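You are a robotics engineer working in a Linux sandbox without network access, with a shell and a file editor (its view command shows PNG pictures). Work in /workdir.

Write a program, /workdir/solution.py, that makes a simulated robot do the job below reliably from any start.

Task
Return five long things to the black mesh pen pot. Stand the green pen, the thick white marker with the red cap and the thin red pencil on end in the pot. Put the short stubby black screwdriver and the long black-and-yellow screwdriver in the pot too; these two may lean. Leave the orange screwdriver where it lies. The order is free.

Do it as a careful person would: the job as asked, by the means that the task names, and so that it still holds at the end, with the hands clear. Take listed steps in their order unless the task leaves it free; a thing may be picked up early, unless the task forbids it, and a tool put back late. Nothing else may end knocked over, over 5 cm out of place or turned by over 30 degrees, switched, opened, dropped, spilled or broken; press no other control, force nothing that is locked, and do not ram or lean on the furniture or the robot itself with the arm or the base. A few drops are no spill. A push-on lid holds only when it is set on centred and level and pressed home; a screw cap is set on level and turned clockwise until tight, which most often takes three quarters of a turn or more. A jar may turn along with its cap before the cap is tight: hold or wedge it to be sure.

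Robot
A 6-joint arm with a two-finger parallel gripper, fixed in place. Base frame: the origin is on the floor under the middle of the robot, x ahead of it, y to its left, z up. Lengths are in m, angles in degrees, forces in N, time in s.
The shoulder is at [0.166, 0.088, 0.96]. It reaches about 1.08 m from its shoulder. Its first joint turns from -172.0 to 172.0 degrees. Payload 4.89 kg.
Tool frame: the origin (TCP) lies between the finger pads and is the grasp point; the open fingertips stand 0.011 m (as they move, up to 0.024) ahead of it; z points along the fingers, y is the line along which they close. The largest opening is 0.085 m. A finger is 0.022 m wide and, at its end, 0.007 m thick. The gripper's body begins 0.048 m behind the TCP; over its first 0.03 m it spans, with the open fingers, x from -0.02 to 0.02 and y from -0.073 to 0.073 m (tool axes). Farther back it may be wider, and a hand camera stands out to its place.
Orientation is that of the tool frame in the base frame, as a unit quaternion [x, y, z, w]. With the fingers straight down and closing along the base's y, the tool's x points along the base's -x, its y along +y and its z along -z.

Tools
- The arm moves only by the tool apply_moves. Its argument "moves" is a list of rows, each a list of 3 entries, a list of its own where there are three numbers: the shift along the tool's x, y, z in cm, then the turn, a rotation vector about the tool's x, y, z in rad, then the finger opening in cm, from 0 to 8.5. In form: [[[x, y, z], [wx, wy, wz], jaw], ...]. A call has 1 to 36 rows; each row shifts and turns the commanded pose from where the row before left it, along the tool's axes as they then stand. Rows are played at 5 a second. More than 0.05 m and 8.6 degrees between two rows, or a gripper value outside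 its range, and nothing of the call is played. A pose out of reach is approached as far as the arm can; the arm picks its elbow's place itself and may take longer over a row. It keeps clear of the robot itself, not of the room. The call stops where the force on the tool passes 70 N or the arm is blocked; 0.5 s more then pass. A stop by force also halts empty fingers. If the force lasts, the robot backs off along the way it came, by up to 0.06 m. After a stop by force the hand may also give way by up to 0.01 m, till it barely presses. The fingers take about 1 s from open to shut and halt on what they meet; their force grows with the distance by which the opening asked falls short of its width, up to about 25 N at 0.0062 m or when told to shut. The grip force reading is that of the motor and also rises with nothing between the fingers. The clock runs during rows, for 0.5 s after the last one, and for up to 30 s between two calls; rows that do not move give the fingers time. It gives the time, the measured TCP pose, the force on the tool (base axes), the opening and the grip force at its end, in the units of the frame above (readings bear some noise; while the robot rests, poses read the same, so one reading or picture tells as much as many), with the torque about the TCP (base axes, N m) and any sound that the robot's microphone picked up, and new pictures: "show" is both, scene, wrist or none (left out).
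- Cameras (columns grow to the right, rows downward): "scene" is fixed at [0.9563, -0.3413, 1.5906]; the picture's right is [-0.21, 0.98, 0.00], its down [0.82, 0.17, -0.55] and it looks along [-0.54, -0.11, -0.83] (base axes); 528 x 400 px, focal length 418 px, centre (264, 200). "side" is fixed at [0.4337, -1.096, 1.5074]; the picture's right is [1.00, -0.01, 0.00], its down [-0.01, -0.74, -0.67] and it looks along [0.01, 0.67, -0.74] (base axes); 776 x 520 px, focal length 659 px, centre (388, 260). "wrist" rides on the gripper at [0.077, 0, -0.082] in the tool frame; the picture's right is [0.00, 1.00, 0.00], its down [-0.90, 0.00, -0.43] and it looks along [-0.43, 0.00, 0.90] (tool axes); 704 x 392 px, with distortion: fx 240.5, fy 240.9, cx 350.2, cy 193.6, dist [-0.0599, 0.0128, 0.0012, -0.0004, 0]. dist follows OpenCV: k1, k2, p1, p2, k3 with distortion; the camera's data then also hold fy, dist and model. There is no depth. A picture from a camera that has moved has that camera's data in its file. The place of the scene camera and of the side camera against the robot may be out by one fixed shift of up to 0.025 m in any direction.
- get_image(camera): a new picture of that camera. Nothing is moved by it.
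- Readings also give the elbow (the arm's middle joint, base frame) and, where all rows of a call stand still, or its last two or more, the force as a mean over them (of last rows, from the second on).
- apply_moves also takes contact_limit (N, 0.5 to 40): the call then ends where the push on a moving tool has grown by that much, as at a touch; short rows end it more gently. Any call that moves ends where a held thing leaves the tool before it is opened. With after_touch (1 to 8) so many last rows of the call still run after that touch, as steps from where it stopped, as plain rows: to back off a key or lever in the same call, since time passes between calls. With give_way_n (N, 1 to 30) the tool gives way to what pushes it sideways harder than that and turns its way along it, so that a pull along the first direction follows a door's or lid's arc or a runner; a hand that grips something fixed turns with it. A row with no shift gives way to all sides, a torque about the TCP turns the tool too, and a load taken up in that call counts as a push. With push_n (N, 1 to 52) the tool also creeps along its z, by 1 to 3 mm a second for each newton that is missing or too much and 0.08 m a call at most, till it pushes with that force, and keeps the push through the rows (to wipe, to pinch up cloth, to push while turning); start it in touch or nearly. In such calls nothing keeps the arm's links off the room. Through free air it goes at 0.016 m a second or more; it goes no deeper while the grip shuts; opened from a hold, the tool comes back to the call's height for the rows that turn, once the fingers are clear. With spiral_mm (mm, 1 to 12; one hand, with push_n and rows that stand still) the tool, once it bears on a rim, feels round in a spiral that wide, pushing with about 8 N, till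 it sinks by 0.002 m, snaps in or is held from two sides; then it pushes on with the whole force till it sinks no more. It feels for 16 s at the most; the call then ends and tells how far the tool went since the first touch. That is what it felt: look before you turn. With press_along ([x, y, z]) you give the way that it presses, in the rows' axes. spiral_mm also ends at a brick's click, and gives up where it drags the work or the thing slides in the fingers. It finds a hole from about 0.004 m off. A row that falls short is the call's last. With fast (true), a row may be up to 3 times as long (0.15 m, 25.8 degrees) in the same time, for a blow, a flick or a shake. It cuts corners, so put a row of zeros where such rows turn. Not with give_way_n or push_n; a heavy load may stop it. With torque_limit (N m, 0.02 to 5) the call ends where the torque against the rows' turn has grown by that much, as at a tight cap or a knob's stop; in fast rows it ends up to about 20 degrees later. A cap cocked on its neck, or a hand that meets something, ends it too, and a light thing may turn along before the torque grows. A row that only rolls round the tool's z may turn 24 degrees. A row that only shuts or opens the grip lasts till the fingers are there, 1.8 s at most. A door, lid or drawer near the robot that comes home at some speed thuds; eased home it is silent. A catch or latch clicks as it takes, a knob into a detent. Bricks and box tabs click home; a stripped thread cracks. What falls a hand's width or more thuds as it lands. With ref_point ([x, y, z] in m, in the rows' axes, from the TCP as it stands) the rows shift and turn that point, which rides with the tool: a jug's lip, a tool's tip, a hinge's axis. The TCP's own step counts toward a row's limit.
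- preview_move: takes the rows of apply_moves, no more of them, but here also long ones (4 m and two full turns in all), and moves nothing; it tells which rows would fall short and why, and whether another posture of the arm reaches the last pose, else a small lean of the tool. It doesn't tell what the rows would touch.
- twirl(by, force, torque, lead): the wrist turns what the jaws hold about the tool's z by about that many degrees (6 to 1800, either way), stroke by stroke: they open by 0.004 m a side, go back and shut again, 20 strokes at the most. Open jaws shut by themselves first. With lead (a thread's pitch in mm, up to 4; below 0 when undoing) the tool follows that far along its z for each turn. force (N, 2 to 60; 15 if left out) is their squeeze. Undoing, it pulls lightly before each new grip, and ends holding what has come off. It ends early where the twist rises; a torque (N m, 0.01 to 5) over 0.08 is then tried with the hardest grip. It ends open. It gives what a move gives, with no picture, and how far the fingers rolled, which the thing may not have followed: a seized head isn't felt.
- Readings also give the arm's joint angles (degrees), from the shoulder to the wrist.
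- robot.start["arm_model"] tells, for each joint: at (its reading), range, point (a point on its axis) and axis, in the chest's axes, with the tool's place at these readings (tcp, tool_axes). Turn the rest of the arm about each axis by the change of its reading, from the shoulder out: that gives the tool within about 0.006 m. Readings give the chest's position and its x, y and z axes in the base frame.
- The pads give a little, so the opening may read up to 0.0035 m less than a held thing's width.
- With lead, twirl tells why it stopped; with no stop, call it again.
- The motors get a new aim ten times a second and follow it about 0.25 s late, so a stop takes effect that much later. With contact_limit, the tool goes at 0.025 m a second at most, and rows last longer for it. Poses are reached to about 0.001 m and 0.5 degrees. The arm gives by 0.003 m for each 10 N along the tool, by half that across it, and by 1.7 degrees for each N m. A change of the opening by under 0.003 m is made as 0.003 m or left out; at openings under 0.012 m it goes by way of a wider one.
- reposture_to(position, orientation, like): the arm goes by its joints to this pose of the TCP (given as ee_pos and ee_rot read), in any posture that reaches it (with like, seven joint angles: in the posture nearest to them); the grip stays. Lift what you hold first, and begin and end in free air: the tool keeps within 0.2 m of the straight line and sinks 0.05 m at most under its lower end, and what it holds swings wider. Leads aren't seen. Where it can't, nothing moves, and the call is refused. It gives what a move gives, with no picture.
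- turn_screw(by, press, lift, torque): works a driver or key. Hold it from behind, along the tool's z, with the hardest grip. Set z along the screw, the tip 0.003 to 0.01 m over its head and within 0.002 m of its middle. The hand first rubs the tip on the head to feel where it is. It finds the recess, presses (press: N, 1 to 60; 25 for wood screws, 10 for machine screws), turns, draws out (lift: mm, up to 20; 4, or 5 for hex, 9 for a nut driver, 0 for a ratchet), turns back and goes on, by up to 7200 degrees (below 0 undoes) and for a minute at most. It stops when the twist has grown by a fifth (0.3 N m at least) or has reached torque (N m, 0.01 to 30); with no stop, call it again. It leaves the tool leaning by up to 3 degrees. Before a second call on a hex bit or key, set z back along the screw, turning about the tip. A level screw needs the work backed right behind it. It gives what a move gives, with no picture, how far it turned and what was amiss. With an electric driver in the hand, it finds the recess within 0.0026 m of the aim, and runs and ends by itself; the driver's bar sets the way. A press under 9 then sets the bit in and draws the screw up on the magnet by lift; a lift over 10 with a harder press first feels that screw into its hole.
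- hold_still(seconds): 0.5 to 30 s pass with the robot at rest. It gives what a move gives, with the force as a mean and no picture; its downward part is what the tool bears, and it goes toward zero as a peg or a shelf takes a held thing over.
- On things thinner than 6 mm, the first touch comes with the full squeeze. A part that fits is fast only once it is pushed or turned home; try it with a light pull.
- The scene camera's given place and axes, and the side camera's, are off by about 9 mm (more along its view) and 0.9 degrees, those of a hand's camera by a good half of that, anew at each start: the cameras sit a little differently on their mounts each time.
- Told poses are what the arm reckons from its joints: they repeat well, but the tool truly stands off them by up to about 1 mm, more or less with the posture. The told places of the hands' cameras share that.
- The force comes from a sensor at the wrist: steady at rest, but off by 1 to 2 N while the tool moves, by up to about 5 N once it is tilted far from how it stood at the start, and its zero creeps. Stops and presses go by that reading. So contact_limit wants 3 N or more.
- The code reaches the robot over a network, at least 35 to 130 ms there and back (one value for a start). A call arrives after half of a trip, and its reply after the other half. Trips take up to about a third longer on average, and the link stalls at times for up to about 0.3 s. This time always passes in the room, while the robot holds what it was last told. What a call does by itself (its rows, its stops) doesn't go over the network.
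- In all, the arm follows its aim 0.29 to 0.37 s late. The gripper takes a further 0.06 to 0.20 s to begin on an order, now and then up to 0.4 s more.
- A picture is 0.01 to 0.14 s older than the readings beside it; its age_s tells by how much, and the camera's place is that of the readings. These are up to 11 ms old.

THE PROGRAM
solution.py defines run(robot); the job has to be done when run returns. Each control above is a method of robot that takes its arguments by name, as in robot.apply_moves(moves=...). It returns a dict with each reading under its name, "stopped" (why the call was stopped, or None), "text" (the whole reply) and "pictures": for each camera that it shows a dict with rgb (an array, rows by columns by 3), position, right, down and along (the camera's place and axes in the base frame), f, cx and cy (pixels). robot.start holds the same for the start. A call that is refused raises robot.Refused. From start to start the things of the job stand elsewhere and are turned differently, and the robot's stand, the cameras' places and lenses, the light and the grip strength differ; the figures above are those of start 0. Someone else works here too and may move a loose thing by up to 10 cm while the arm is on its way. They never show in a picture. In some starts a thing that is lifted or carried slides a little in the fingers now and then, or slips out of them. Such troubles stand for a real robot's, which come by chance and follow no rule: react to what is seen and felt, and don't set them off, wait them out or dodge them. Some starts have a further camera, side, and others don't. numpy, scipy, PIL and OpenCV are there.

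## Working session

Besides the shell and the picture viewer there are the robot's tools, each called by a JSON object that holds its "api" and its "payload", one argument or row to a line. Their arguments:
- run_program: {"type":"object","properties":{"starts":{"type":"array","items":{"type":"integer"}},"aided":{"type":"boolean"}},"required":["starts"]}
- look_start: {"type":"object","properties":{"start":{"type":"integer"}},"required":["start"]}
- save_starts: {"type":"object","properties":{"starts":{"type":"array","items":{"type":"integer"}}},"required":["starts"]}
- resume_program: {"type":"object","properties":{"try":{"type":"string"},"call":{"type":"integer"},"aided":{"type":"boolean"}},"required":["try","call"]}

Start 0 reads:
time: 0.0
ee_pos: [0.4273, -0.2339, 1.0787]
ee_rot: [0.0, 1.0, 0.0, 0.0]
contact_force: [0.0, 0.0, 0.0]
moment: [0.0, 0.0, 0.0]
finger_gap: 0.0851
gripper_force: 0.0
joint angles: [-50.4, -10.0, 0.0, 108.4, 98.5, 90.0, -50.4]
elbow: [0.019, 0.0611, 1.379]
chest position: [0.0002, -0.0, 0.9599]
chest axes: [[1.0, 0.0, 0.0], [0.0, 1.0, 0.0], [0.0, 0.0, 1.0]]
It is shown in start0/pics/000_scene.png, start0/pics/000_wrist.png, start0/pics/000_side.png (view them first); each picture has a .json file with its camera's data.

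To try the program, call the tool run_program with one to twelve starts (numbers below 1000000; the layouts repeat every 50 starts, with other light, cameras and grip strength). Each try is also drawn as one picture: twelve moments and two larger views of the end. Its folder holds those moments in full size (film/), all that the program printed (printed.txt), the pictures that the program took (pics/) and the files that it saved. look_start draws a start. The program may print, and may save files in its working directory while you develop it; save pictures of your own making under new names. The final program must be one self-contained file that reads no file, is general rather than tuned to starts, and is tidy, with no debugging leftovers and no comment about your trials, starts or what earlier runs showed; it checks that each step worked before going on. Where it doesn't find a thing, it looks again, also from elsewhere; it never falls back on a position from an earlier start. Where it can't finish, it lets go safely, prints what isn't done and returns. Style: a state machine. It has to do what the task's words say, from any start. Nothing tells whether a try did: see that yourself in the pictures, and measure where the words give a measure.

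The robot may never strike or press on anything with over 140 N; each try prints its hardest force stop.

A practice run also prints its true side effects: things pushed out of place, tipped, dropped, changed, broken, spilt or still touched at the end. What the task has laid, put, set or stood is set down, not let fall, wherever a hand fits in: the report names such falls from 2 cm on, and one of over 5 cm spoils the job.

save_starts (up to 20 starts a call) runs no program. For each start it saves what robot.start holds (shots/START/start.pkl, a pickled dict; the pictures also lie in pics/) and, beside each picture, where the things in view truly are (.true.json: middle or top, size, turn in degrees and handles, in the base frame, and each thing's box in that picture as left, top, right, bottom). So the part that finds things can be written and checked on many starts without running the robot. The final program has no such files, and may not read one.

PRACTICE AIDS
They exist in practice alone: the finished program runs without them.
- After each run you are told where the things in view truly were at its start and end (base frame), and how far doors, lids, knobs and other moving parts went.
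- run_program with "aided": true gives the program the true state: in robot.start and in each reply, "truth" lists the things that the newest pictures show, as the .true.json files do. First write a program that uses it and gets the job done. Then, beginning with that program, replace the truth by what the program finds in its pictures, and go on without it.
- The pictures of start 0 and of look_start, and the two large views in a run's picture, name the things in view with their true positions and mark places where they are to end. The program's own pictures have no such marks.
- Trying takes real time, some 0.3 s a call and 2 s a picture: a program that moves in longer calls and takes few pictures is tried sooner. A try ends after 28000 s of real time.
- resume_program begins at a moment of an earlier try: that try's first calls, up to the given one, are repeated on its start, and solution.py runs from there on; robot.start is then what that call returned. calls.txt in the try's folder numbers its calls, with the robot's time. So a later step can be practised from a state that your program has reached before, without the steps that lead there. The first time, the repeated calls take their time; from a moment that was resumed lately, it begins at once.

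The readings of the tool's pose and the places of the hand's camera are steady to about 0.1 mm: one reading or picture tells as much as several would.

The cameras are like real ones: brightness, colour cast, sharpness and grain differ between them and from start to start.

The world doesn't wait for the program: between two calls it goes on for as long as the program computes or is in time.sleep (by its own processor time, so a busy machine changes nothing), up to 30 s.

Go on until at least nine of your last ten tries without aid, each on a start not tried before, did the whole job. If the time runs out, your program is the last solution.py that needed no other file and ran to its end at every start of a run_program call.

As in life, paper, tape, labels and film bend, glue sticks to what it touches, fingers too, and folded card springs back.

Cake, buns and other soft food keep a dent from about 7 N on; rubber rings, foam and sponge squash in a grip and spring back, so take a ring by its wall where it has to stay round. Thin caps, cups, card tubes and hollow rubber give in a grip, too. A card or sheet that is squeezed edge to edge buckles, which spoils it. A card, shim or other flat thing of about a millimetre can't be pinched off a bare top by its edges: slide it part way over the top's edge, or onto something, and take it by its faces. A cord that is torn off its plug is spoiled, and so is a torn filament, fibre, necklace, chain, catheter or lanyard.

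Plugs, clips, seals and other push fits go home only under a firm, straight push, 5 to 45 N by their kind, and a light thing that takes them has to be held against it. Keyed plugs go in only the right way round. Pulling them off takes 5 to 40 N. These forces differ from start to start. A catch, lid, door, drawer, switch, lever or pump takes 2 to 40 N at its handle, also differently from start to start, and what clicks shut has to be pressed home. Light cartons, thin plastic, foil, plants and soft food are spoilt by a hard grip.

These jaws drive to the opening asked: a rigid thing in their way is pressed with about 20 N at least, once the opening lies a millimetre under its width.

```bash
cd /workdir; ls -laR . | head -50; cat start0/pics/*.json; nproc; free -g; python3 -c "import numpy, scipy, cv2, PIL; print(numpy.__version__, scipy.__version__, cv2.__version__, PIL.__version__)"; python3 --version; pip list 2>/dev/null
```

```text
.:
total 16
drwxr-xr-x  4 agent agent 4096 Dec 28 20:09 .
drwxr-xr-x 22 root  root  4096 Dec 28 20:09 ..
drwxr-xr-x  2 agent agent 4096 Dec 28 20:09 pics
drwxr-xr-x  3 agent agent 4096 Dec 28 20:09 start0

./pics:
total 8
drwxr-xr-x 2 agent agent 4096 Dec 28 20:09 .
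drwxr-xr-x 4 agent agent 4096 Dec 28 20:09 ..

./start0:
total 12
drwxr-xr-x 3 agent agent 4096 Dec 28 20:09 .
drwxr-xr-x 4 agent agent 4096 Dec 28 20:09 ..
drwxr-xr-x 2 agent agent 4096 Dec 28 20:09 pics

./start0/pics:
total 1312
drwxr-xr-x 2 agent agent   4096 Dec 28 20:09 .
drwxr-xr-x 3 agent agent   4096 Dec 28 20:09 ..
-rw-r--r-- 1 agent agent    197 Jan  1  1970 000_scene.json
-rw-r--r-- 1 agent agent 350599 Jan  1  1970 000_scene.png
-rw-r--r-- 1 agent agent    196 Jan  1  1970 000_side.json
-rw-r--r-- 1 agent agent 547945 Jan  1  1970 000_side.png
-rw-r--r-- 1 agent agent    276 Jan  1  1970 000_wrist.json
-rw-r--r-- 1 agent agent 418092 Jan  1  1970 000_wrist.png
{"position": [0.9563, -0.3413, 1.5906], "right": [-0.2076, 0.9782, 0.0], "down": [0.8168, 0.1734, -0.5503], "along": [-0.5383, -0.1143, -0.835], "f": 417.9, "cx": 264.0, "cy": 200.0, "age_s": 0.04}{"position": [0.4337, -1.096, 1.5074], "right": [0.9999, -0.0115, 0.0], "down": [-0.0085, -0.742, -0.6704], "along": [0.0077, 0.6703, -0.742], "f": 659.4, "cx": 388.0, "cy": 260.0, "age_s": 0.027}{"position": [0.3512, -0.2348, 1.1606], "right": [-0.0006, 1.0, -0.0013], "down": [0.9029, 0.0011, 0.4298], "along": [0.4298, -0.001, -0.9029], "f": 240.5, "cx": 350.2, "cy": 193.6, "fy": 240.9, "dist": [-0.0599, 0.0128, 0.0012, -0.0004, 0], "model": "radial", "age_s": 0.025}2
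               total        used        free      shared  buff/cache   available
Mem:               3           0           3           0           0           3
Swap:              0           0           0
2.3.5 1.16.1 4.12.0 12.3.0
Python 3.13.15
```

View /workdir/start0/pics/000_scene.png

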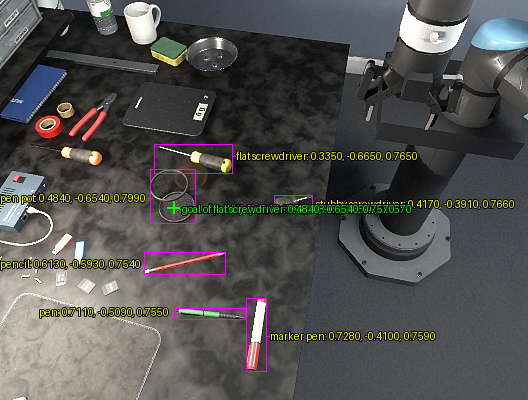

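View /workdir/start0/pics/000_wrist.png

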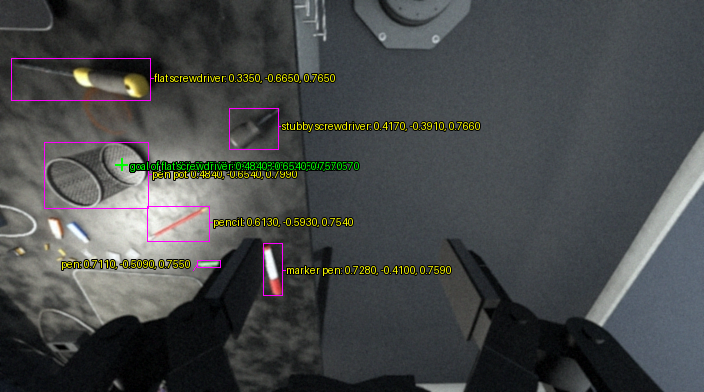

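View /workdir/start0/pics/000_side.png

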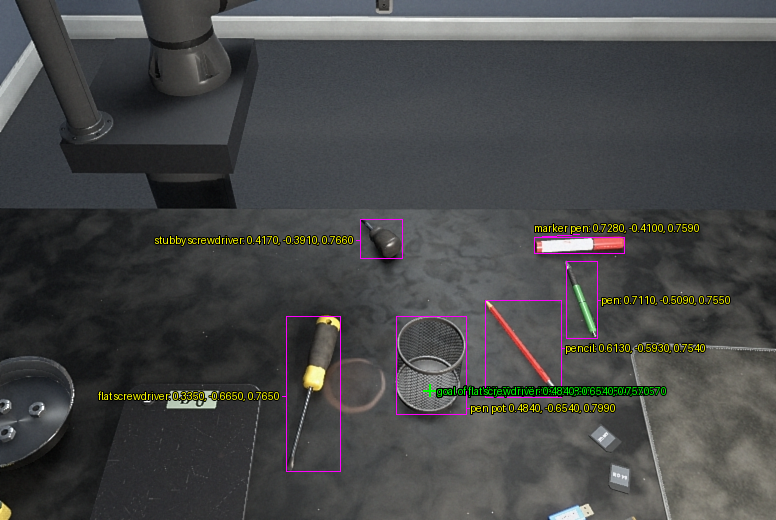

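{"api": "save_starts", "payload": {
  "starts": [0,1,2,3,4,5,6,7,8,9,10,11,12,13,14,15,16,17,18,19]
}}

```text
shots/0: start.pkl, pics/000_scene.true.json, pics/000_wrist.true.json, pics/000_side.true.json
shots/1: start.pkl, pics/000_scene.true.json, pics/000_wrist.true.json, pics/000_side.true.json
shots/2: start.pkl, pics/000_scene.true.json, pics/000_wrist.true.json, pics/000_side.true.json
shots/3: start.pkl, pics/000_scene.true.json, pics/000_wrist.true.json, pics/000_side.true.json
shots/4: start.pkl, pics/000_scene.true.json, pics/000_wrist.true.json, pics/000_side.true.json
shots/5: start.pkl, pics/000_scene.true.json, pics/000_wrist.true.json, pics/000_side.true.json
shots/6: start.pkl, pics/000_scene.true.json, pics/000_wrist.true.json, pics/000_side.true.json
shots/7: start.pkl, pics/000_scene.true.json, pics/000_wrist.true.json, pics/000_side.true.json
shots/8: start.pkl, pics/000_scene.true.json, pics/000_wrist.true.json, pics/000_side.true.json
shots/9: start.pkl, pics/000_scene.true.json, pics/000_wrist.true.json, pics/000_side.true.json
shots/10: start.pkl, pics/000_scene.true.json, pics/000_wrist.true.json, pics/000_side.true.json
shots/11: start.pkl, pics/000_scene.true.json, pics/000_wrist.true.json, pics/000_side.true.json
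shots/12: start.pkl, pics/000_scene.true.json, pics/000_wrist.true.json, pics/000_side.true.json
shots/13: start.pkl, pics/000_scene.true.json, pics/000_wrist.true.json, pics/000_side.true.json
shots/14: start.pkl, pics/000_scene.true.json, pics/000_wrist.true.json, pics/000_side.true.json
shots/15: start.pkl, pics/000_scene.true.json, pics/000_wrist.true.json, pics/000_side.true.json
shots/16: start.pkl, pics/000_scene.true.json, pics/000_wrist.true.json, pics/000_side.true.json
shots/17: start.pkl, pics/000_scene.true.json, pics/000_wrist.true.json, pics/000_side.true.json
shots/18: start.pkl, pics/000_scene.true.json, pics/000_wrist.true.json, pics/000_side.true.json
shots/19: start.pkl, pics/000_scene.true.json, pics/000_wrist.true.json, pics/000_side.true.json
```

```bash
cd /workdir; ls shots/0 shots/0/pics; cat shots/0/pics/000_scene.true.json; echo; python3 -c "
import pickle
d=pickle.load(open('shots/0/start.pkl','rb'))
for k,v in d.items():
    if k=='pictures':
        for c,p in v.items(): print(c,{a:(b if a!='rgb' else b.shape) for a,b in p.items()})
    else: print(k,':',v)
"
```

```text
shots/0:
pics
start.pkl

shots/0/pics:
000_scene.json
000_scene.png
000_scene.true.json
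000_side.json
000_side.png
000_side.true.json
000_wrist.json
000_wrist.png
000_wrist.true.json
{"time_s": 0.0, "things": [{"name": "pen", "centre": [0.711, -0.509, 0.755], "size": [0.142, 0.012, 0.01], "yaw": 96.0, "tilt": 0, "foot_top_z": [0.75, 0.76], "box": [175, 308, 245, 319]}, {"name": "pen pot", "centre": [0.484, -0.654, 0.799], "size": [0.08, 0.08, 0.098], "yaw": 58.0, "tilt": 0, "foot_top_z": [0.75, 0.848], "box": [150, 169, 195, 223]}, {"name": "marker pen", "centre": [0.728, -0.41, 0.759], "size": [0.135, 0.02, 0.018], "yaw": 4.0, "tilt": 0, "foot_top_z": [0.75, 0.768], "box": [246, 298, 266, 371]}, {"name": "pencil", "centre": [0.613, -0.593, 0.754], "size": [0.172, 0.008, 0.008], "yaw": 117.0, "tilt": 0, "foot_top_z": [0.75, 0.758], "box": [144, 252, 225, 274]}, {"name": "stubby screwdriver", "centre": [0.417, -0.391, 0.766], "size": [0.095, 0.036, 0.033], "yaw": 125.0, "tilt": 0, "foot_top_z": [0.75, 0.783], "handles": [[0.432, -0.412, 0.766]], "box": [274, 195, 312, 213]}, {"name": "flat screwdriver", "centre": [0.335, -0.665, 0.765], "size": [0.214, 0.034, 0.031], "yaw": -100.0, "tilt": 0, "foot_top_z": [0.75, 0.781], "handles": [[0.345, -0.606, 0.765]], "box": [154, 144, 232, 173]}]}
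stopped : None
text : time: 0.0
ee_pos: [0.4273, -0.2339, 1.0787]
ee_rot: [0.0, 1.0, 0.0, 0.0]
contact_force: [0.0, 0.0, 0.0]
moment: [0.0, 0.0, 0.0]
finger_gap: 0.0851
gripper_force: 0.0
joint angles: [-50.4, -10.0, 0.0, 108.4, 98.5, 90.0, -50.4]
elbow: [0.019, 0.0611, 1.379]
chest position: [0.0002, -0.0, 0.9599]
chest axes: [[1.0, 0.0, 0.0], [0.0, 1.0, 0.0], [0.0, 0.0, 1.0]]
time : 0.0
ee_pos : [0.4273, -0.2339, 1.0787]
ee_rot : [0.0, 1.0, 0.0, 0.0]
contact_force : [0.0, 0.0, 0.0]
moment : [0.0, 0.0, 0.0]
finger_gap : 0.0851
gripper_force : 0.0
joint angles : [-50.4, -10.0, 0.0, 108.4, 98.5, 90.0, -50.4]
elbow : [0.019, 0.0611, 1.379]
chest position : [0.0002, -0.0, 0.9599]
chest axes : [[1.0, 0.0, 0.0], [0.0, 1.0, 0.0], [0.0, 0.0, 1.0]]
scene {'position': array([ 0.9563, -0.3413,  1.5906]), 'right': array([-0.2076,  0.9782,  0.    ]), 'down': array([ 0.8168,  0.1734, -0.5503]), 'along': array([-0.5383, -0.1143, -0.835 ]), 'f': 417.9, 'cx': 264.0, 'cy': 200.0, 'age_s': 0.04, 'rgb': (400, 528, 3)}
wrist {'position': array([ 0.3512, -0.2348,  1.1606]), 'right': array([-6.0e-04,  1.0e+00, -1.3e-03]), 'down': array([0.9029, 0.0011, 0.4298]), 'along': array([ 0.4298, -0.001 , -0.9029]), 'f': 240.5, 'cx': 350.2, 'cy': 193.6, 'fy': 240.9, 'dist': array([-0.0599,  0.0128,  0.0012, -0.0004,  0.    ]), 'model': 'radial', 'age_s': 0.025, 'rgb': (392, 704, 3)}
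side {'position': array([ 0.4337, -1.096 ,  1.5074]), 'right': array([ 0.9999, -0.0115,  0.    ]), 'down': array([-0.0085, -0.742 , -0.6704]), 'along': array([ 0.0077,  0.6703, -0.742 ]), 'f': 659.4, 'cx': 388.0, 'cy': 260.0, 'age_s': 0.027, 'rgb': (520, 776, 3)}
arm_model : {'at': [-50.4, -9.97, 0.0, 108.42, 98.48, 90.0, -50.4], 'range': [[-170.0, 170.0], [-95.0, 112.0], [0.0, 0.0], [2.0, 164.0], [-66.0, 273.0], [-170.0, 170.0], [-175.0, 175.0]], 'point': [[0.06, 0.0, 0.0], [0.1663, 0.088, 0.0], [0.1663, 0.088, 0.0], [0.0185, 0.0611, 0.4186], [0.2657, -0.2376, 0.3609], [0.3635, -0.1567, 0.3609], [0.4273, -0.2337, 0.261]], 'axis': [[0.0, 0.0, 1.0], [0.7705, 0.6374, 0.0], [0.0, 0.0, 0.0], [0.7705, 0.6374, 0.0], [-0.7705, -0.6374, 0.0], [-0.6374, 0.7705, -0.0004], [0.0002, -0.0003, -1.0]], 'slides': [False, False, False, False, False, False, False], 'tcp': [0.4273, -0.2338, 0.1189], 'tool_axes': [[-1.0, -0.0001, -0.0002], [-0.0001, 1.0, -0.0003], [0.0002, -0.0003, -1.0]]}
```

{"api": "save_starts", "payload": {
  "starts": [20,21,22,23,24,25,26,27,28,29,30,31,32,33,34,35,36,37,38,39]
}}

```text
shots/20: start.pkl, pics/000_scene.true.json, pics/000_wrist.true.json, pics/000_side.true.json
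shots/21: start.pkl, pics/000_scene.true.json, pics/000_wrist.true.json, pics/000_side.true.json
shots/22: start.pkl, pics/000_scene.true.json, pics/000_wrist.true.json, pics/000_side.true.json
shots/23: start.pkl, pics/000_scene.true.json, pics/000_wrist.true.json, pics/000_side.true.json
shots/24: start.pkl, pics/000_scene.true.json, pics/000_wrist.true.json, pics/000_side.true.json
shots/25: start.pkl, pics/000_scene.true.json, pics/000_wrist.true.json, pics/000_side.true.json
shots/26: start.pkl, pics/000_scene.true.json, pics/000_wrist.true.json, pics/000_side.true.json
shots/27: start.pkl, pics/000_scene.true.json, pics/000_wrist.true.json, pics/000_side.true.json
shots/28: start.pkl, pics/000_scene.true.json, pics/000_wrist.true.json, pics/000_side.true.json
shots/29: start.pkl, pics/000_scene.true.json, pics/000_wrist.true.json, pics/000_side.true.json
shots/30: start.pkl, pics/000_scene.true.json, pics/000_wrist.true.json, pics/000_side.true.json
shots/31: start.pkl, pics/000_scene.true.json, pics/000_wrist.true.json, pics/000_side.true.json
shots/32: start.pkl, pics/000_scene.true.json, pics/000_wrist.true.json, pics/000_side.true.json
shots/33: start.pkl, pics/000_scene.true.json, pics/000_wrist.true.json, pics/000_side.true.json
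shots/34: start.pkl, pics/000_scene.true.json, pics/000_wrist.true.json, pics/000_side.true.json
shots/35: start.pkl, pics/000_scene.true.json, pics/000_wrist.true.json, pics/000_side.true.json
shots/36: start.pkl, pics/000_scene.true.json, pics/000_wrist.true.json, pics/000_side.true.json
shots/37: start.pkl, pics/000_scene.true.json, pics/000_wrist.true.json, pics/000_side.true.json
shots/38: start.pkl, pics/000_scene.true.json, pics/000_wrist.true.json, pics/000_side.true.json
shots/39: start.pkl, pics/000_scene.true.json, pics/000_wrist.true.json, pics/000_side.true.json
```

```bash
cd /workdir; mkdir -p dev; cat > dev/sheet.py <<'E'
import pickle,sys,numpy as np,cv2
cam=sys.argv[1]; ids=[int(a) for a in sys.argv[3:]]
ims=[]
for i in ids:
    d=pickle.load(open(f'shots/{i}/start.pkl','rb'))
    if cam not in d['pictures']: continue
    im=d['pictures'][cam]['rgb'][:,:,::-1].copy()
    cv2.putText(im,str(i),(5,20),0,0.7,(0,255,255),2); ims.append(im)
H=max(i.shape[0] for i in ims);W=max(i.shape[1] for i in ims)
n=3
rows=(len(ims)+n-1)//n
out=np.zeros((rows*H,n*W,3),np.uint8)
for k,im in enumerate(ims): out[k//n*H:k//n*H+im.shape[0],k%n*W:k%n*W+im.shape[1]]=im
cv2.imwrite(sys.argv[2],out)
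E
python3 dev/sheet.py scene dev/a.png 0 1 2 3 4 5 6 7 8; python3 dev/sheet.py wrist dev/b.png 0 1 2 3 4 5 6 7 8
python3 -c "
import pickle,json,glob
for i in range(20):
    d=pickle.load(open(f'shots/{i}/start.pkl','rb'))
    print(i,d['ee_pos'],d['ee_rot'],d['chest position'],d['joint angles'],[(c,p['rgb'].shape[:2],p['f'],p['position'].round(2).tolist()) for c,p in d['pictures'].items()])
    T={}
    for f in glob.glob(f'shots/{i}/pics/*.true.json'):
        for t in json.load(open(f))['things']: T[t['name']]=t
    for n in sorted(T): t=T[n]; print('    ',n,t['centre'],t['size'],t['yaw'],t['tilt'],t['foot_top_z'])
"
```

```text
0 [0.4273, -0.2339, 1.0787] [0.0, 1.0, 0.0, 0.0] [0.0002, -0.0, 0.9599] [-50.4, -10.0, 0.0, 108.4, 98.5, 90.0, -50.4] [('scene', (400, 528), 417.9, [0.96, -0.34, 1.59]), ('wrist', (392, 704), 240.5, [0.35, -0.23, 1.16]), ('side', (520, 776), 659.4, [0.43, -1.1, 1.51])]
     flat screwdriver [0.335, -0.665, 0.765] [0.214, 0.034, 0.031] -100.0 0 [0.75, 0.781]
     marker pen [0.728, -0.41, 0.759] [0.135, 0.02, 0.018] 4.0 0 [0.75, 0.768]
     pen [0.711, -0.509, 0.755] [0.142, 0.012, 0.01] 96.0 0 [0.75, 0.76]
     pen pot [0.484, -0.654, 0.799] [0.08, 0.08, 0.098] 58.0 0 [0.75, 0.848]
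     pencil [0.613, -0.593, 0.754] [0.172, 0.008, 0.008] 117.0 0 [0.75, 0.758]
     stubby screwdriver [0.417, -0.391, 0.766] [0.095, 0.036, 0.033] 125.0 0 [0.75, 0.783]
1 [0.4188, -0.4441, 1.0759] [0.0, 1.0, 0.0, 0.0] [-0.0, -0.0, 0.96] [-64.6, 9.2, 0.0, 89.8, 99.0, 90.0, -64.6] [('scene', (400, 528), 432.0, [0.2, -0.88, 1.62]), ('wrist', (392, 704), 240.5, [0.34, -0.44, 1.16]), ('side', (520, 776), 500.9, [0.88, -0.33, 1.62])]
     flat screwdriver [0.3, -0.574, 0.765] [0.214, 0.034, 0.031] 163.0 0 [0.75, 0.781]
     marker pen [0.714, -0.385, 0.759] [0.135, 0.02, 0.018] 81.0 0 [0.75, 0.768]
     memory card [0.598, -0.678, 0.751] [0.024, 0.032, 0.002] -140.0 0 [0.75, 0.752]
     pen [0.59, -0.389, 0.755] [0.142, 0.012, 0.01] -111.0 0 [0.75, 0.76]
     pen pot [0.295, -0.73, 0.799] [0.08, 0.08, 0.098] -68.0 0 [0.75, 0.848]
     pencil [0.454, -0.322, 0.754] [0.172, 0.008, 0.008] 2.0 0 [0.75, 0.758]
     stubby screwdriver [0.313, -0.421, 0.766] [0.095, 0.036, 0.033] -103.0 0 [0.75, 0.783]
2 [0.5342, 0.0675, 1.1472] [0.0, 1.0, 0.0, 0.0] [0.0001, 0.0001, 0.9601] [-8.1, -4.3, 0.0, 93.6, 89.2, 90.0, -8.2] [('scene', (400, 528), 370.3, [0.16, 1.02, 1.43]), ('wrist', (392, 704), 240.5, [0.46, 0.07, 1.23]), ('side', (520, 776), 687.9, [1.09, 0.37, 1.43])]
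     flat screwdriver [0.535, 0.35, 0.765] [0.214, 0.034, 0.031] -90.0 0 [0.75, 0.781]
     marker pen [0.38, 0.585, 0.759] [0.135, 0.02, 0.018] -170.0 0 [0.75, 0.768]
     nut [0.63, -0.024, 0.768] [0.019, 0.016, 0.008] -65.0 0 [0.764, 0.772]
     parts scale [0.67, 0.19, 0.759] [0.17, 0.22, 0.018] -90.0 0 [0.75, 0.768]Traceback (most recent call last):
  File "<string>", line 9, in <module>
    for n in sorted(T): t=T[n]; print('    ',n,t['centre'],t['size'],t['yaw'],t['tilt'],t['foot_top_z'])
                                                           ~^^^^^^^^
KeyError: 'size'
```

View /workdir/dev/a.png

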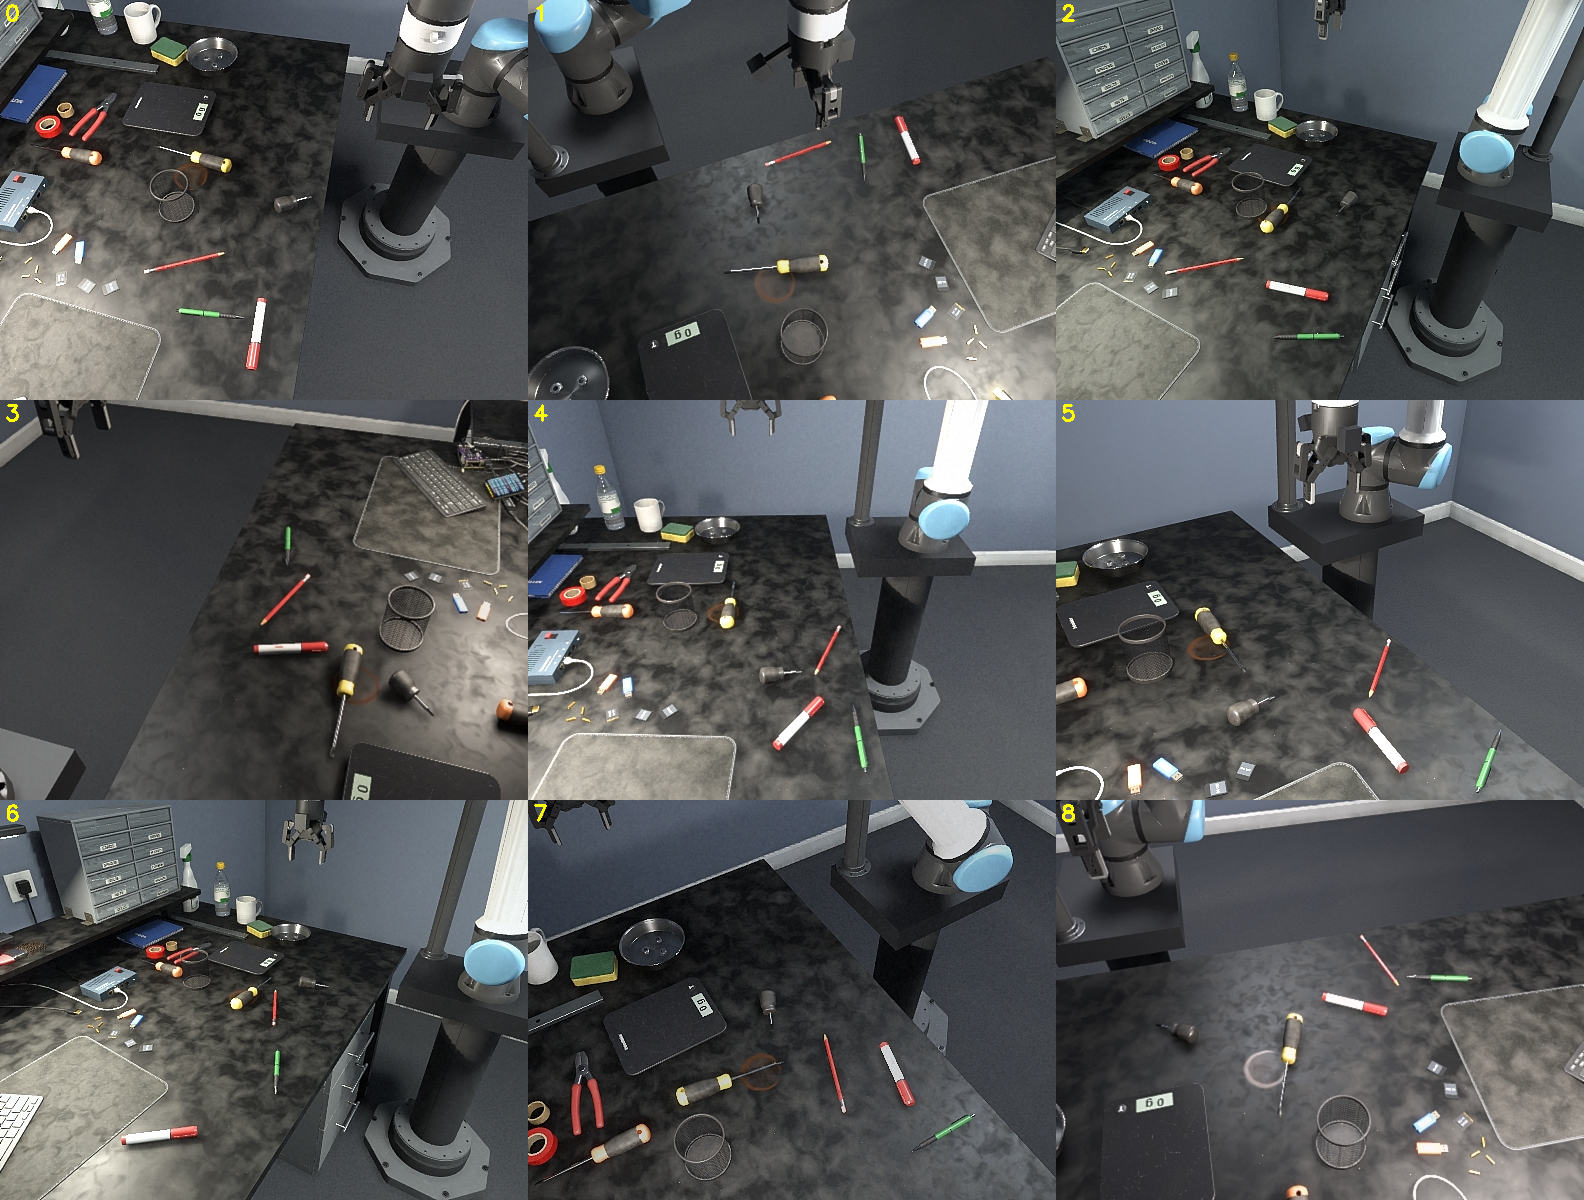

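View /workdir/dev/b.png

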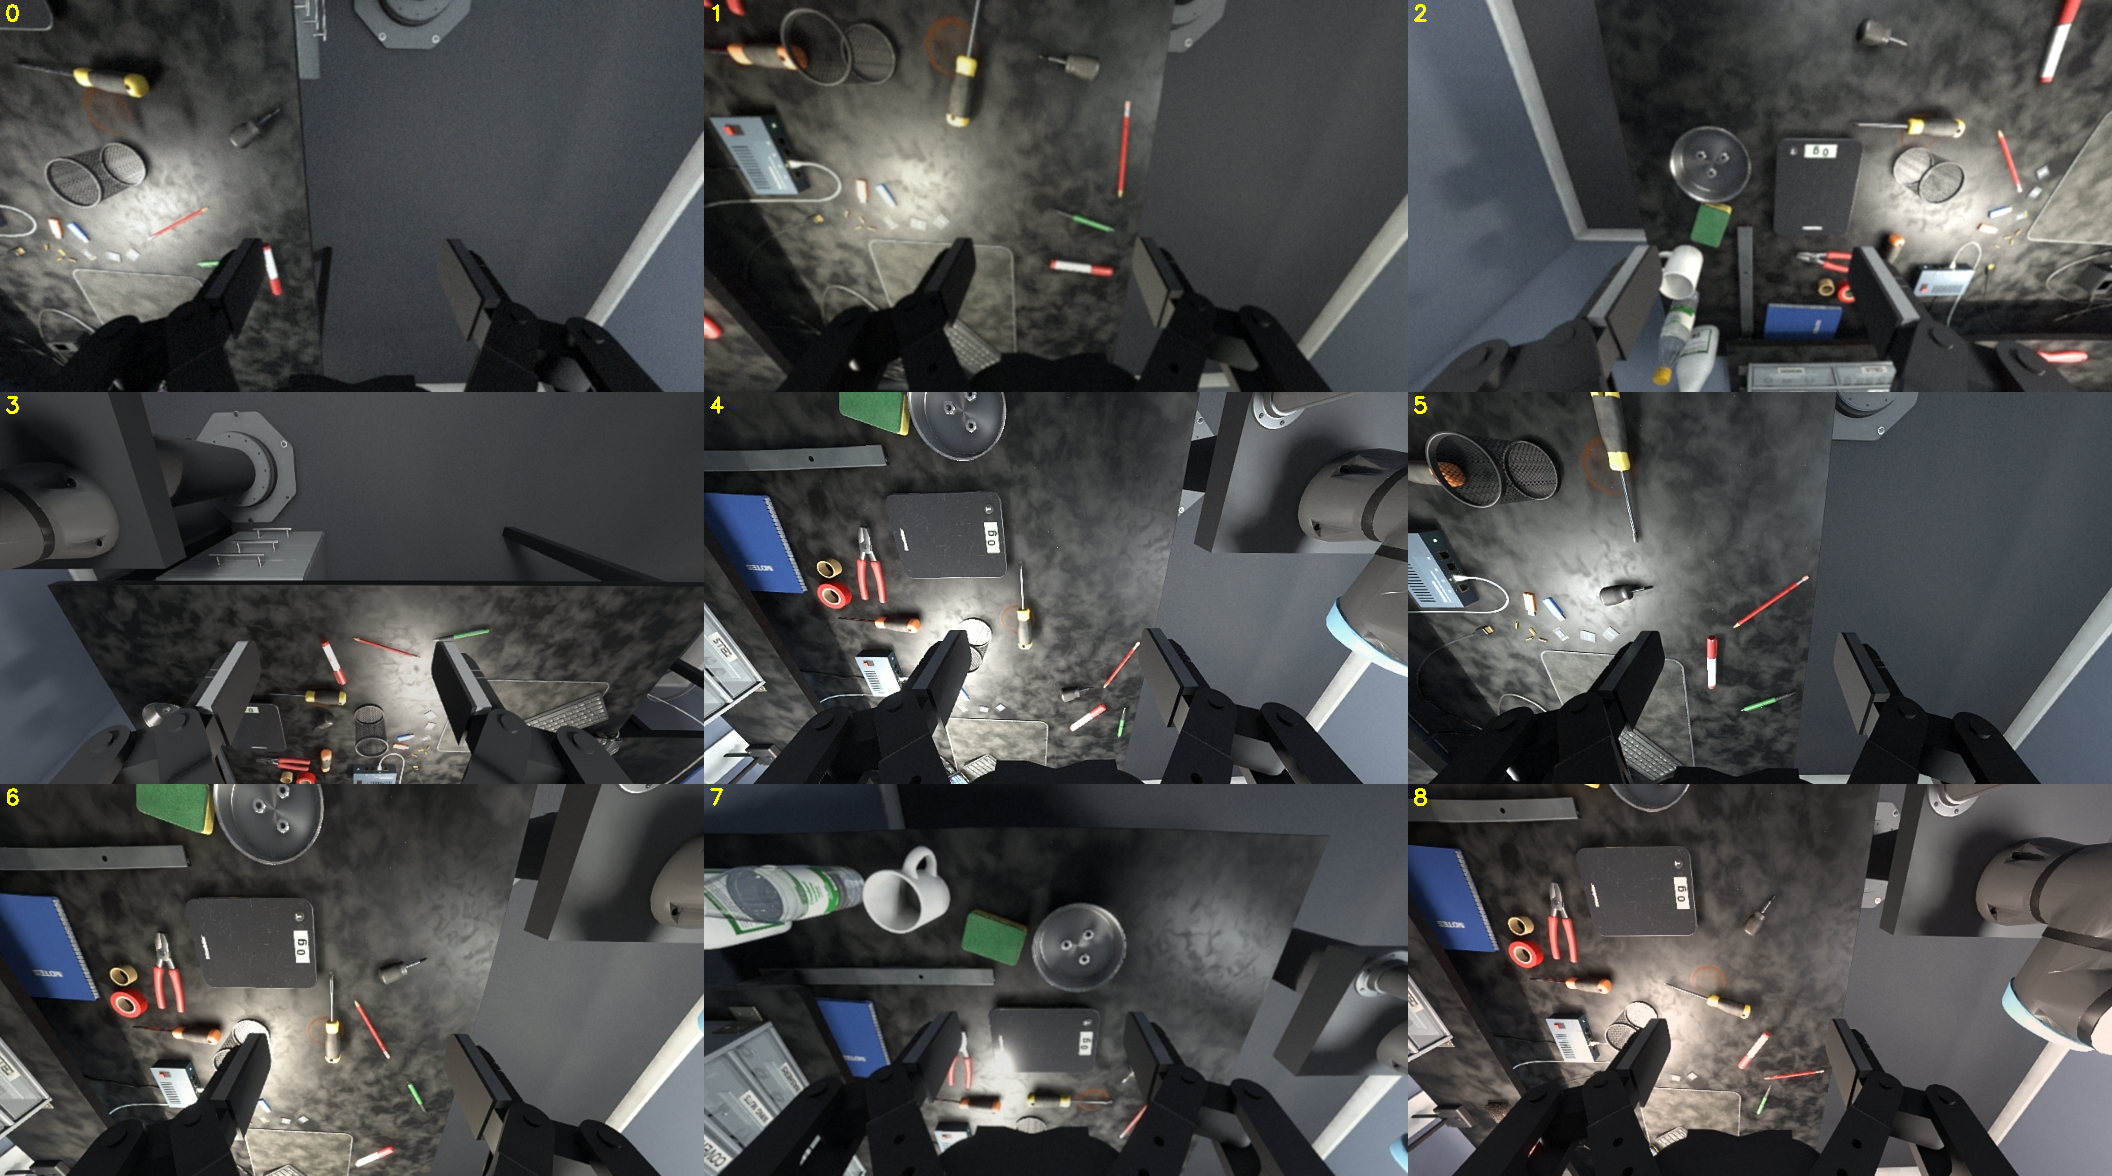

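```bash
cd /workdir; python3 -c "
import pickle,json,glob
N=['pen pot','pen','marker pen','pencil','stubby screwdriver','flat screwdriver']
other=set()
for i in range(40):
    d=pickle.load(open(f'shots/{i}/start.pkl','rb'))
    T={}
    for f in glob.glob(f'shots/{i}/pics/*.true.json'):
        for t in json.load(open(f))['things']: T[t['name']]=t
    other|=set(T)
    print(i,[round(x,2) for x in d['ee_pos']],'|',' '.join('%.2f,%.2f,%d'%(T[n]['centre'][0],T[n]['centre'][1],T[n]['yaw']) if n in T else '--' for n in N), T['pen pot']['foot_top_z'], T['pen pot']['size'][0], d['chest position'][2])
print(other)
"
```

```text
0 [0.43, -0.23, 1.08] | 0.48,-0.65,58 0.71,-0.51,96 0.73,-0.41,4 0.61,-0.59,117 0.42,-0.39,125 0.34,-0.67,-100 [0.75, 0.848] 0.08 0.9599
1 [0.42, -0.44, 1.08] | 0.29,-0.73,-68 0.59,-0.39,-111 0.71,-0.39,81 0.45,-0.32,2 0.31,-0.42,-103 0.30,-0.57,163 [0.75, 0.848] 0.08 0.96
2 [0.53, 0.07, 1.15] | 0.62,0.39,22 0.32,0.67,26 0.38,0.58,-170 0.60,0.61,-140 0.39,0.28,80 0.54,0.35,-90 [0.75, 0.848] 0.08 0.9601
3 [0.09, 0.47, 1.12] | 0.62,0.52,160 0.34,0.72,-77 0.42,0.43,18 0.38,0.56,-111 0.65,0.39,-38 0.54,0.35,-90 [0.75, 0.848] 0.08 0.9601
4 [0.1, -0.51, 1.14] | 0.37,-0.71,39 0.72,-0.31,180 0.69,-0.42,139 0.48,-0.34,-25 0.57,-0.45,104 0.30,-0.58,-180 [0.75, 0.848] 0.08 0.9601
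5 [0.43, -0.38, 1.06] | 0.34,-0.72,-158 0.83,-0.35,117 0.71,-0.47,175 0.57,-0.35,-51 0.54,-0.61,101 0.35,-0.58,-1 [0.75, 0.848] 0.08 0.96
6 [0.13, -0.54, 1.1] | 0.40,-0.77,161 0.60,-0.37,27 0.87,-0.47,130 0.39,-0.50,-152 0.23,-0.45,112 0.35,-0.58,-180 [0.75, 0.848] 0.08 0.9601
7 [-0.17, -0.76, 1.07] | 0.39,-0.81,-67 0.57,-0.43,-93 0.43,-0.43,-15 0.36,-0.53,159 0.18,-0.57,-23 0.28,-0.71,82 [0.75, 0.848] 0.08 0.9598
8 [0.12, -0.49, 1.16] | 0.38,-0.78,113 0.70,-0.46,164 0.49,-0.50,-32 0.59,-0.38,-80 0.13,-0.48,145 0.33,-0.61,-109 [0.75, 0.848] 0.08 0.9601
9 [0.36, 0.47, 1.08] | 0.66,0.48,-29 0.39,0.86,37 0.41,0.65,-104 0.29,0.46,1 0.65,0.61,162 0.60,0.36,-5 [0.75, 0.848] 0.08 0.96
10 [0.56, 0.06, 1.13] | 0.78,0.49,-39 0.33,0.79,-67 0.27,0.66,-35 0.57,0.57,113 0.43,0.49,12 0.54,0.35,-90 [0.75, 0.848] 0.08 0.9601
11 [0.09, -0.45, 1.06] | 0.42,-0.75,96 0.73,-0.36,-21 0.50,-0.77,92 0.64,-0.47,32 0.40,-0.35,143 0.27,-0.63,95 [0.75, 0.848] 0.08 0.9599
12 [0.34, -0.5, 1.1] | 0.45,-0.73,178 0.72,-0.29,-9 0.78,-0.48,1 0.59,-0.41,-46 0.38,-0.48,-179 0.25,-0.58,-180 [0.75, 0.848] 0.08 0.9598
13 [0.45, -0.34, 1.13] | 0.29,-0.76,-12 0.61,-0.47,44 0.78,-0.50,142 0.34,-0.48,178 0.46,-0.41,103 0.42,-0.78,91 [0.75, 0.848] 0.08 0.9601
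14 [0.45, 0.34, 1.14] | 0.70,0.34,1 0.40,0.79,-34 0.34,0.62,-102 0.43,0.45,124 0.31,0.33,-139 0.54,0.30,-90 [0.75, 0.848] 0.08 0.9599
15 [0.26, 0.42, 1.11] | 0.67,0.25,72 0.44,0.88,107 0.46,0.65,99 0.40,0.37,84 0.40,0.15,169 0.54,0.25,-90 [0.75, 0.848] 0.08 0.9601
16 [0.34, -0.33, 1.1] | 0.27,-0.72,99 0.71,-0.36,-157 0.73,-0.46,-144 0.47,-0.48,9 0.51,-0.38,85 0.34,-0.63,1 [0.75, 0.848] 0.08 0.96
17 [0.12, -0.54, 1.12] | 0.28,-0.80,42 0.68,-0.51,131 0.52,-0.52,-140 0.37,-0.38,136 0.33,-0.55,-44 0.47,-0.66,-171 [0.75, 0.848] 0.08 0.96
18 [0.39, -0.46, 1.08] | 0.34,-0.76,-174 0.86,-0.37,53 0.82,-0.47,8 0.60,-0.38,72 0.39,-0.53,104 0.40,-0.64,12 [0.75, 0.848] 0.08 0.96
19 [0.51, -0.24, 1.16] | 0.41,-0.71,-33 0.57,-0.46,123 0.75,-0.39,109 0.52,-0.59,-18 0.47,-0.40,-84 0.29,-0.59,99 [0.75, 0.848] 0.08 0.96
20 [0.58, -0.0, 1.09] | 0.71,0.28,-146 0.31,0.76,146 0.31,0.58,146 0.46,0.43,-104 0.29,0.28,121 0.50,0.26,180 [0.75, 0.848] 0.08 0.96
21 [0.13, -0.45, 1.12] | 0.46,-0.85,-13 0.82,-0.54,2 0.52,-0.38,169 0.54,-0.48,1 0.38,-0.54,-15 0.30,-0.64,-180 [0.75, 0.848] 0.08 0.9599
22 [0.24, -0.44, 1.06] | 0.57,-0.68,-175 0.67,-0.43,-136 0.67,-0.51,-178 0.33,-0.48,-171 0.42,-0.34,-113 0.41,-0.64,-72 [0.75, 0.848] 0.08 0.96
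23 [0.47, -0.37, 1.08] | 0.41,-0.76,71 0.77,-0.32,51 0.62,-0.34,-2 0.40,-0.39,-44 0.43,-0.60,-23 0.29,-0.61,76 [0.75, 0.848] 0.08 0.96
24 [0.63, -0.08, 1.12] | 0.40,-0.82,2 0.84,-0.52,19 0.66,-0.59,103 0.53,-0.46,-173 0.51,-0.39,42 0.28,-0.65,-87 [0.75, 0.848] 0.08 0.9601
25 [0.57, -0.09, 1.08] | 0.29,-0.76,171 0.83,-0.42,115 0.57,-0.31,17 0.40,-0.40,146 0.53,-0.62,-61 0.39,-0.60,101 [0.75, 0.848] 0.08 0.96
26 [0.54, -0.13, 1.12] | 0.32,-0.67,139 0.69,-0.40,36 0.43,-0.41,91 0.23,-0.46,-1 0.50,-0.52,-71 0.25,-0.58,180 [0.75, 0.848] 0.08 0.96
27 [0.18, -0.53, 1.12] | 0.50,-0.70,-80 0.55,-0.40,85 0.80,-0.44,166 0.47,-0.46,-121 0.25,-0.39,31 0.34,-0.71,-44 [0.75, 0.848] 0.08 0.9599
28 [0.55, -0.11, 1.15] | 0.44,-0.83,-80 0.89,-0.42,-80 0.58,-0.58,75 0.47,-0.35,-49 0.30,-0.48,37 0.30,-0.58,-180 [0.75, 0.848] 0.08 0.96
29 [0.42, 0.22, 1.15] | 0.67,0.48,-60 0.34,0.81,-116 0.29,0.67,-7 0.44,0.32,99 0.43,0.18,159 0.64,0.33,-144 [0.75, 0.848] 0.08 0.9601
30 [0.47, -0.43, 1.12] | 0.52,-0.63,63 0.69,-0.42,-95 0.52,-0.33,-106 0.38,-0.50,171 0.27,-0.35,24 0.25,-0.58,180 [0.75, 0.848] 0.08 0.9601
31 [0.17, -0.51, 1.13] | 0.35,-0.73,161 0.81,-0.37,-137 0.56,-0.40,-104 0.30,-0.54,-10 0.47,-0.72,64 0.30,-0.64,180 [0.75, 0.848] 0.08 0.9601
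32 [0.4, -0.5, 1.07] | 0.25,-0.79,42 0.77,-0.54,-7 0.65,-0.43,146 0.38,-0.51,-31 0.37,-0.68,-102 0.25,-0.61,97 [0.75, 0.848] 0.08 0.9602
33 [0.5, -0.33, 1.15] | 0.52,-0.69,10 0.72,-0.38,94 0.49,-0.50,-141 0.67,-0.49,2 0.36,-0.36,-94 0.28,-0.67,83 [0.75, 0.848] 0.08 0.9603
34 [0.35, -0.5, 1.08] | 0.42,-0.72,-159 0.68,-0.39,-55 0.49,-0.42,166 0.48,-0.49,-19 0.26,-0.56,44 0.30,-0.64,-180 [0.75, 0.848] 0.08 0.9603
35 [0.52, -0.35, 1.09] | 0.28,-0.69,99 0.46,-0.39,29 0.62,-0.36,-32 0.52,-0.68,121 0.32,-0.43,-5 0.25,-0.58,-180 [0.75, 0.848] 0.08 0.9599
36 [0.4, -0.27, 1.09] | 0.49,-0.72,-37 0.68,-0.45,59 0.77,-0.40,-79 0.54,-0.43,-56 0.37,-0.48,-129 0.30,-0.58,-180 [0.75, 0.848] 0.08 0.9601
37 [0.52, -0.36, 1.1] | 0.35,-0.72,-76 0.71,-0.41,-54 0.58,-0.43,-69 0.26,-0.50,-39 0.52,-0.42,-91 0.35,-0.62,179 [0.75, 0.848] 0.08 0.96
38 [0.06, -0.49, 1.1] | 0.56,-0.73,-10 0.94,-0.41,97 0.61,-0.61,50 0.52,-0.55,-106 0.35,-0.81,37 0.34,-0.60,91 [0.75, 0.848] 0.08 0.96
39 [-0.02, -0.57, 1.12] | 0.33,-0.74,63 0.64,-0.35,39 0.48,-0.34,86 0.52,-0.47,33 0.28,-0.46,105 0.30,-0.58,180 [0.75, 0.848] 0.08 0.96
{'pen pot', 'stubby screwdriver', 'parts scale tare button', 'parts scale', 'pen', 'sponge', 'flat screwdriver', 'lid', 'mug', 'memory card', 'water bottle', 'nut', 'steel parts dish', 'pencil', 'marker pen'}
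```

```bash
cd /workdir; cat > dev/lib0.py <<'E'
import math, pickle
import numpy as np, cv2
from scipy.spatial.transform import Rotation as Rot

def unit(v):
    v=np.asarray(v,float); return v/np.linalg.norm(v)
def frame(z,x):
    z=unit(z); x=np.asarray(x,float); x=unit(x-z*(x@z)); return np.column_stack([x,np.cross(z,x),z])
def hdir(a): return np.array([math.cos(a),math.sin(a),0.])
UP=np.array([0,0,1.])
class Arm:
    def __init__(s,robot):
        s.robot=robot; s.take(robot.start); s.jaw=8.5; s.log=[]
    def take(s,r):
        s.r=r; s.p=np.array(r['ee_pos']); s.R=Rot.from_quat(r['ee_rot']).as_matrix()
    def goto(s,p,R=None,jaw=None,step=0.04,turn=8,show='none',**kw):
        R=s.R if R is None else R
        if jaw is not None: s.jaw=jaw
        p=np.asarray(p,float)
        rv=Rot.from_matrix(s.R.T@R).as_rotvec()
        n=max(1,math.ceil(np.linalg.norm(p-s.p)/step),math.ceil(np.degrees(np.linalg.norm(rv))/turn))
        rows=[];Rc=s.R
        for i in range(n):
            rows.append([(Rc.T@(p-s.p)/n*100).tolist(),(rv/n).tolist(),s.jaw]); Rc=Rc@Rot.from_rotvec(rv/n).as_matrix()
        for i in range(0,n,36):
            r=s.robot.apply_moves(moves=rows[i:i+36],show=show if i+36>=n else 'none',**kw); s.take(r)
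            if r['stopped']: print('STOP',r['stopped']); break
        return r
    def grip(s,jaw):
        s.jaw=jaw
        r=s.robot.apply_moves(moves=[[[0,0,0],[0,0,0],jaw]]); s.take(r); return r
    def pic(s,cam='wrist',tag=''):
        r=s.robot.get_image(camera=cam)
        s.log.append(dict(tag=tag,cam=cam,pic=r['pictures'][cam],p=s.p.copy(),R=s.R.copy(),truth=r.get('truth'),gap=s.r['finger_gap']))
        return r
    def save(s,name): pickle.dump(s.log,open(name,'wb'))
E
cat dev/lib0.py > solution.py; cat >> solution.py <<'E'
def run(robot):
    a=Arm(robot)
    print(robot.start['truth'])
    T={t['name']:t for t in (robot.start['truth']['things'] if isinstance(robot.start['truth'],dict) else robot.start['truth'])}
    R0=a.R.copy()
    cam=np.array([0.077,0,-0.082]); ax=np.array([-0.43,0,0.9])
    for n in ['stubby screwdriver','flat screwdriver','pencil','pen','marker pen','pen pot']:
        c=np.array(T[n]['centre'])
        a.goto([a.p[0],a.p[1],0.95])
        h={'pen pot':0.20,'flat screwdriver':0.19}.get(n,0.135)
        pos=c+[0,0,h]-R0@cam
        if n in('pen pot',): pos[0]+=0.0
        a.goto([pos[0],pos[1],0.95],R0); r=a.goto(pos,R0)
        print(n,r['text'])
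        r=a.pic(tag=n)
    print(r.keys()); print(r['text'])
    # tool at 45 degrees, seen from the side
    a.goto([0.48,-0.65,0.98])
    a.goto([0.45,-0.65,0.93],frame([0,-1,-1],[0,1,-1]) if False else frame([1,0,-1],[-1,0,-1]))
    a.pic();a.pic('side');a.pic('scene')
    a.grip(0.0); print(a.r['text'])
    a.pic();a.pic('side');a.pic('scene')
    a.goto([0.45,-0.62,0.95],frame([0,0,-1],[0,1,0]),jaw=3.6)
    a.pic();a.pic('side');a.pic('scene')
    a.save('log.pkl')
E
```

```text
(no output)
```

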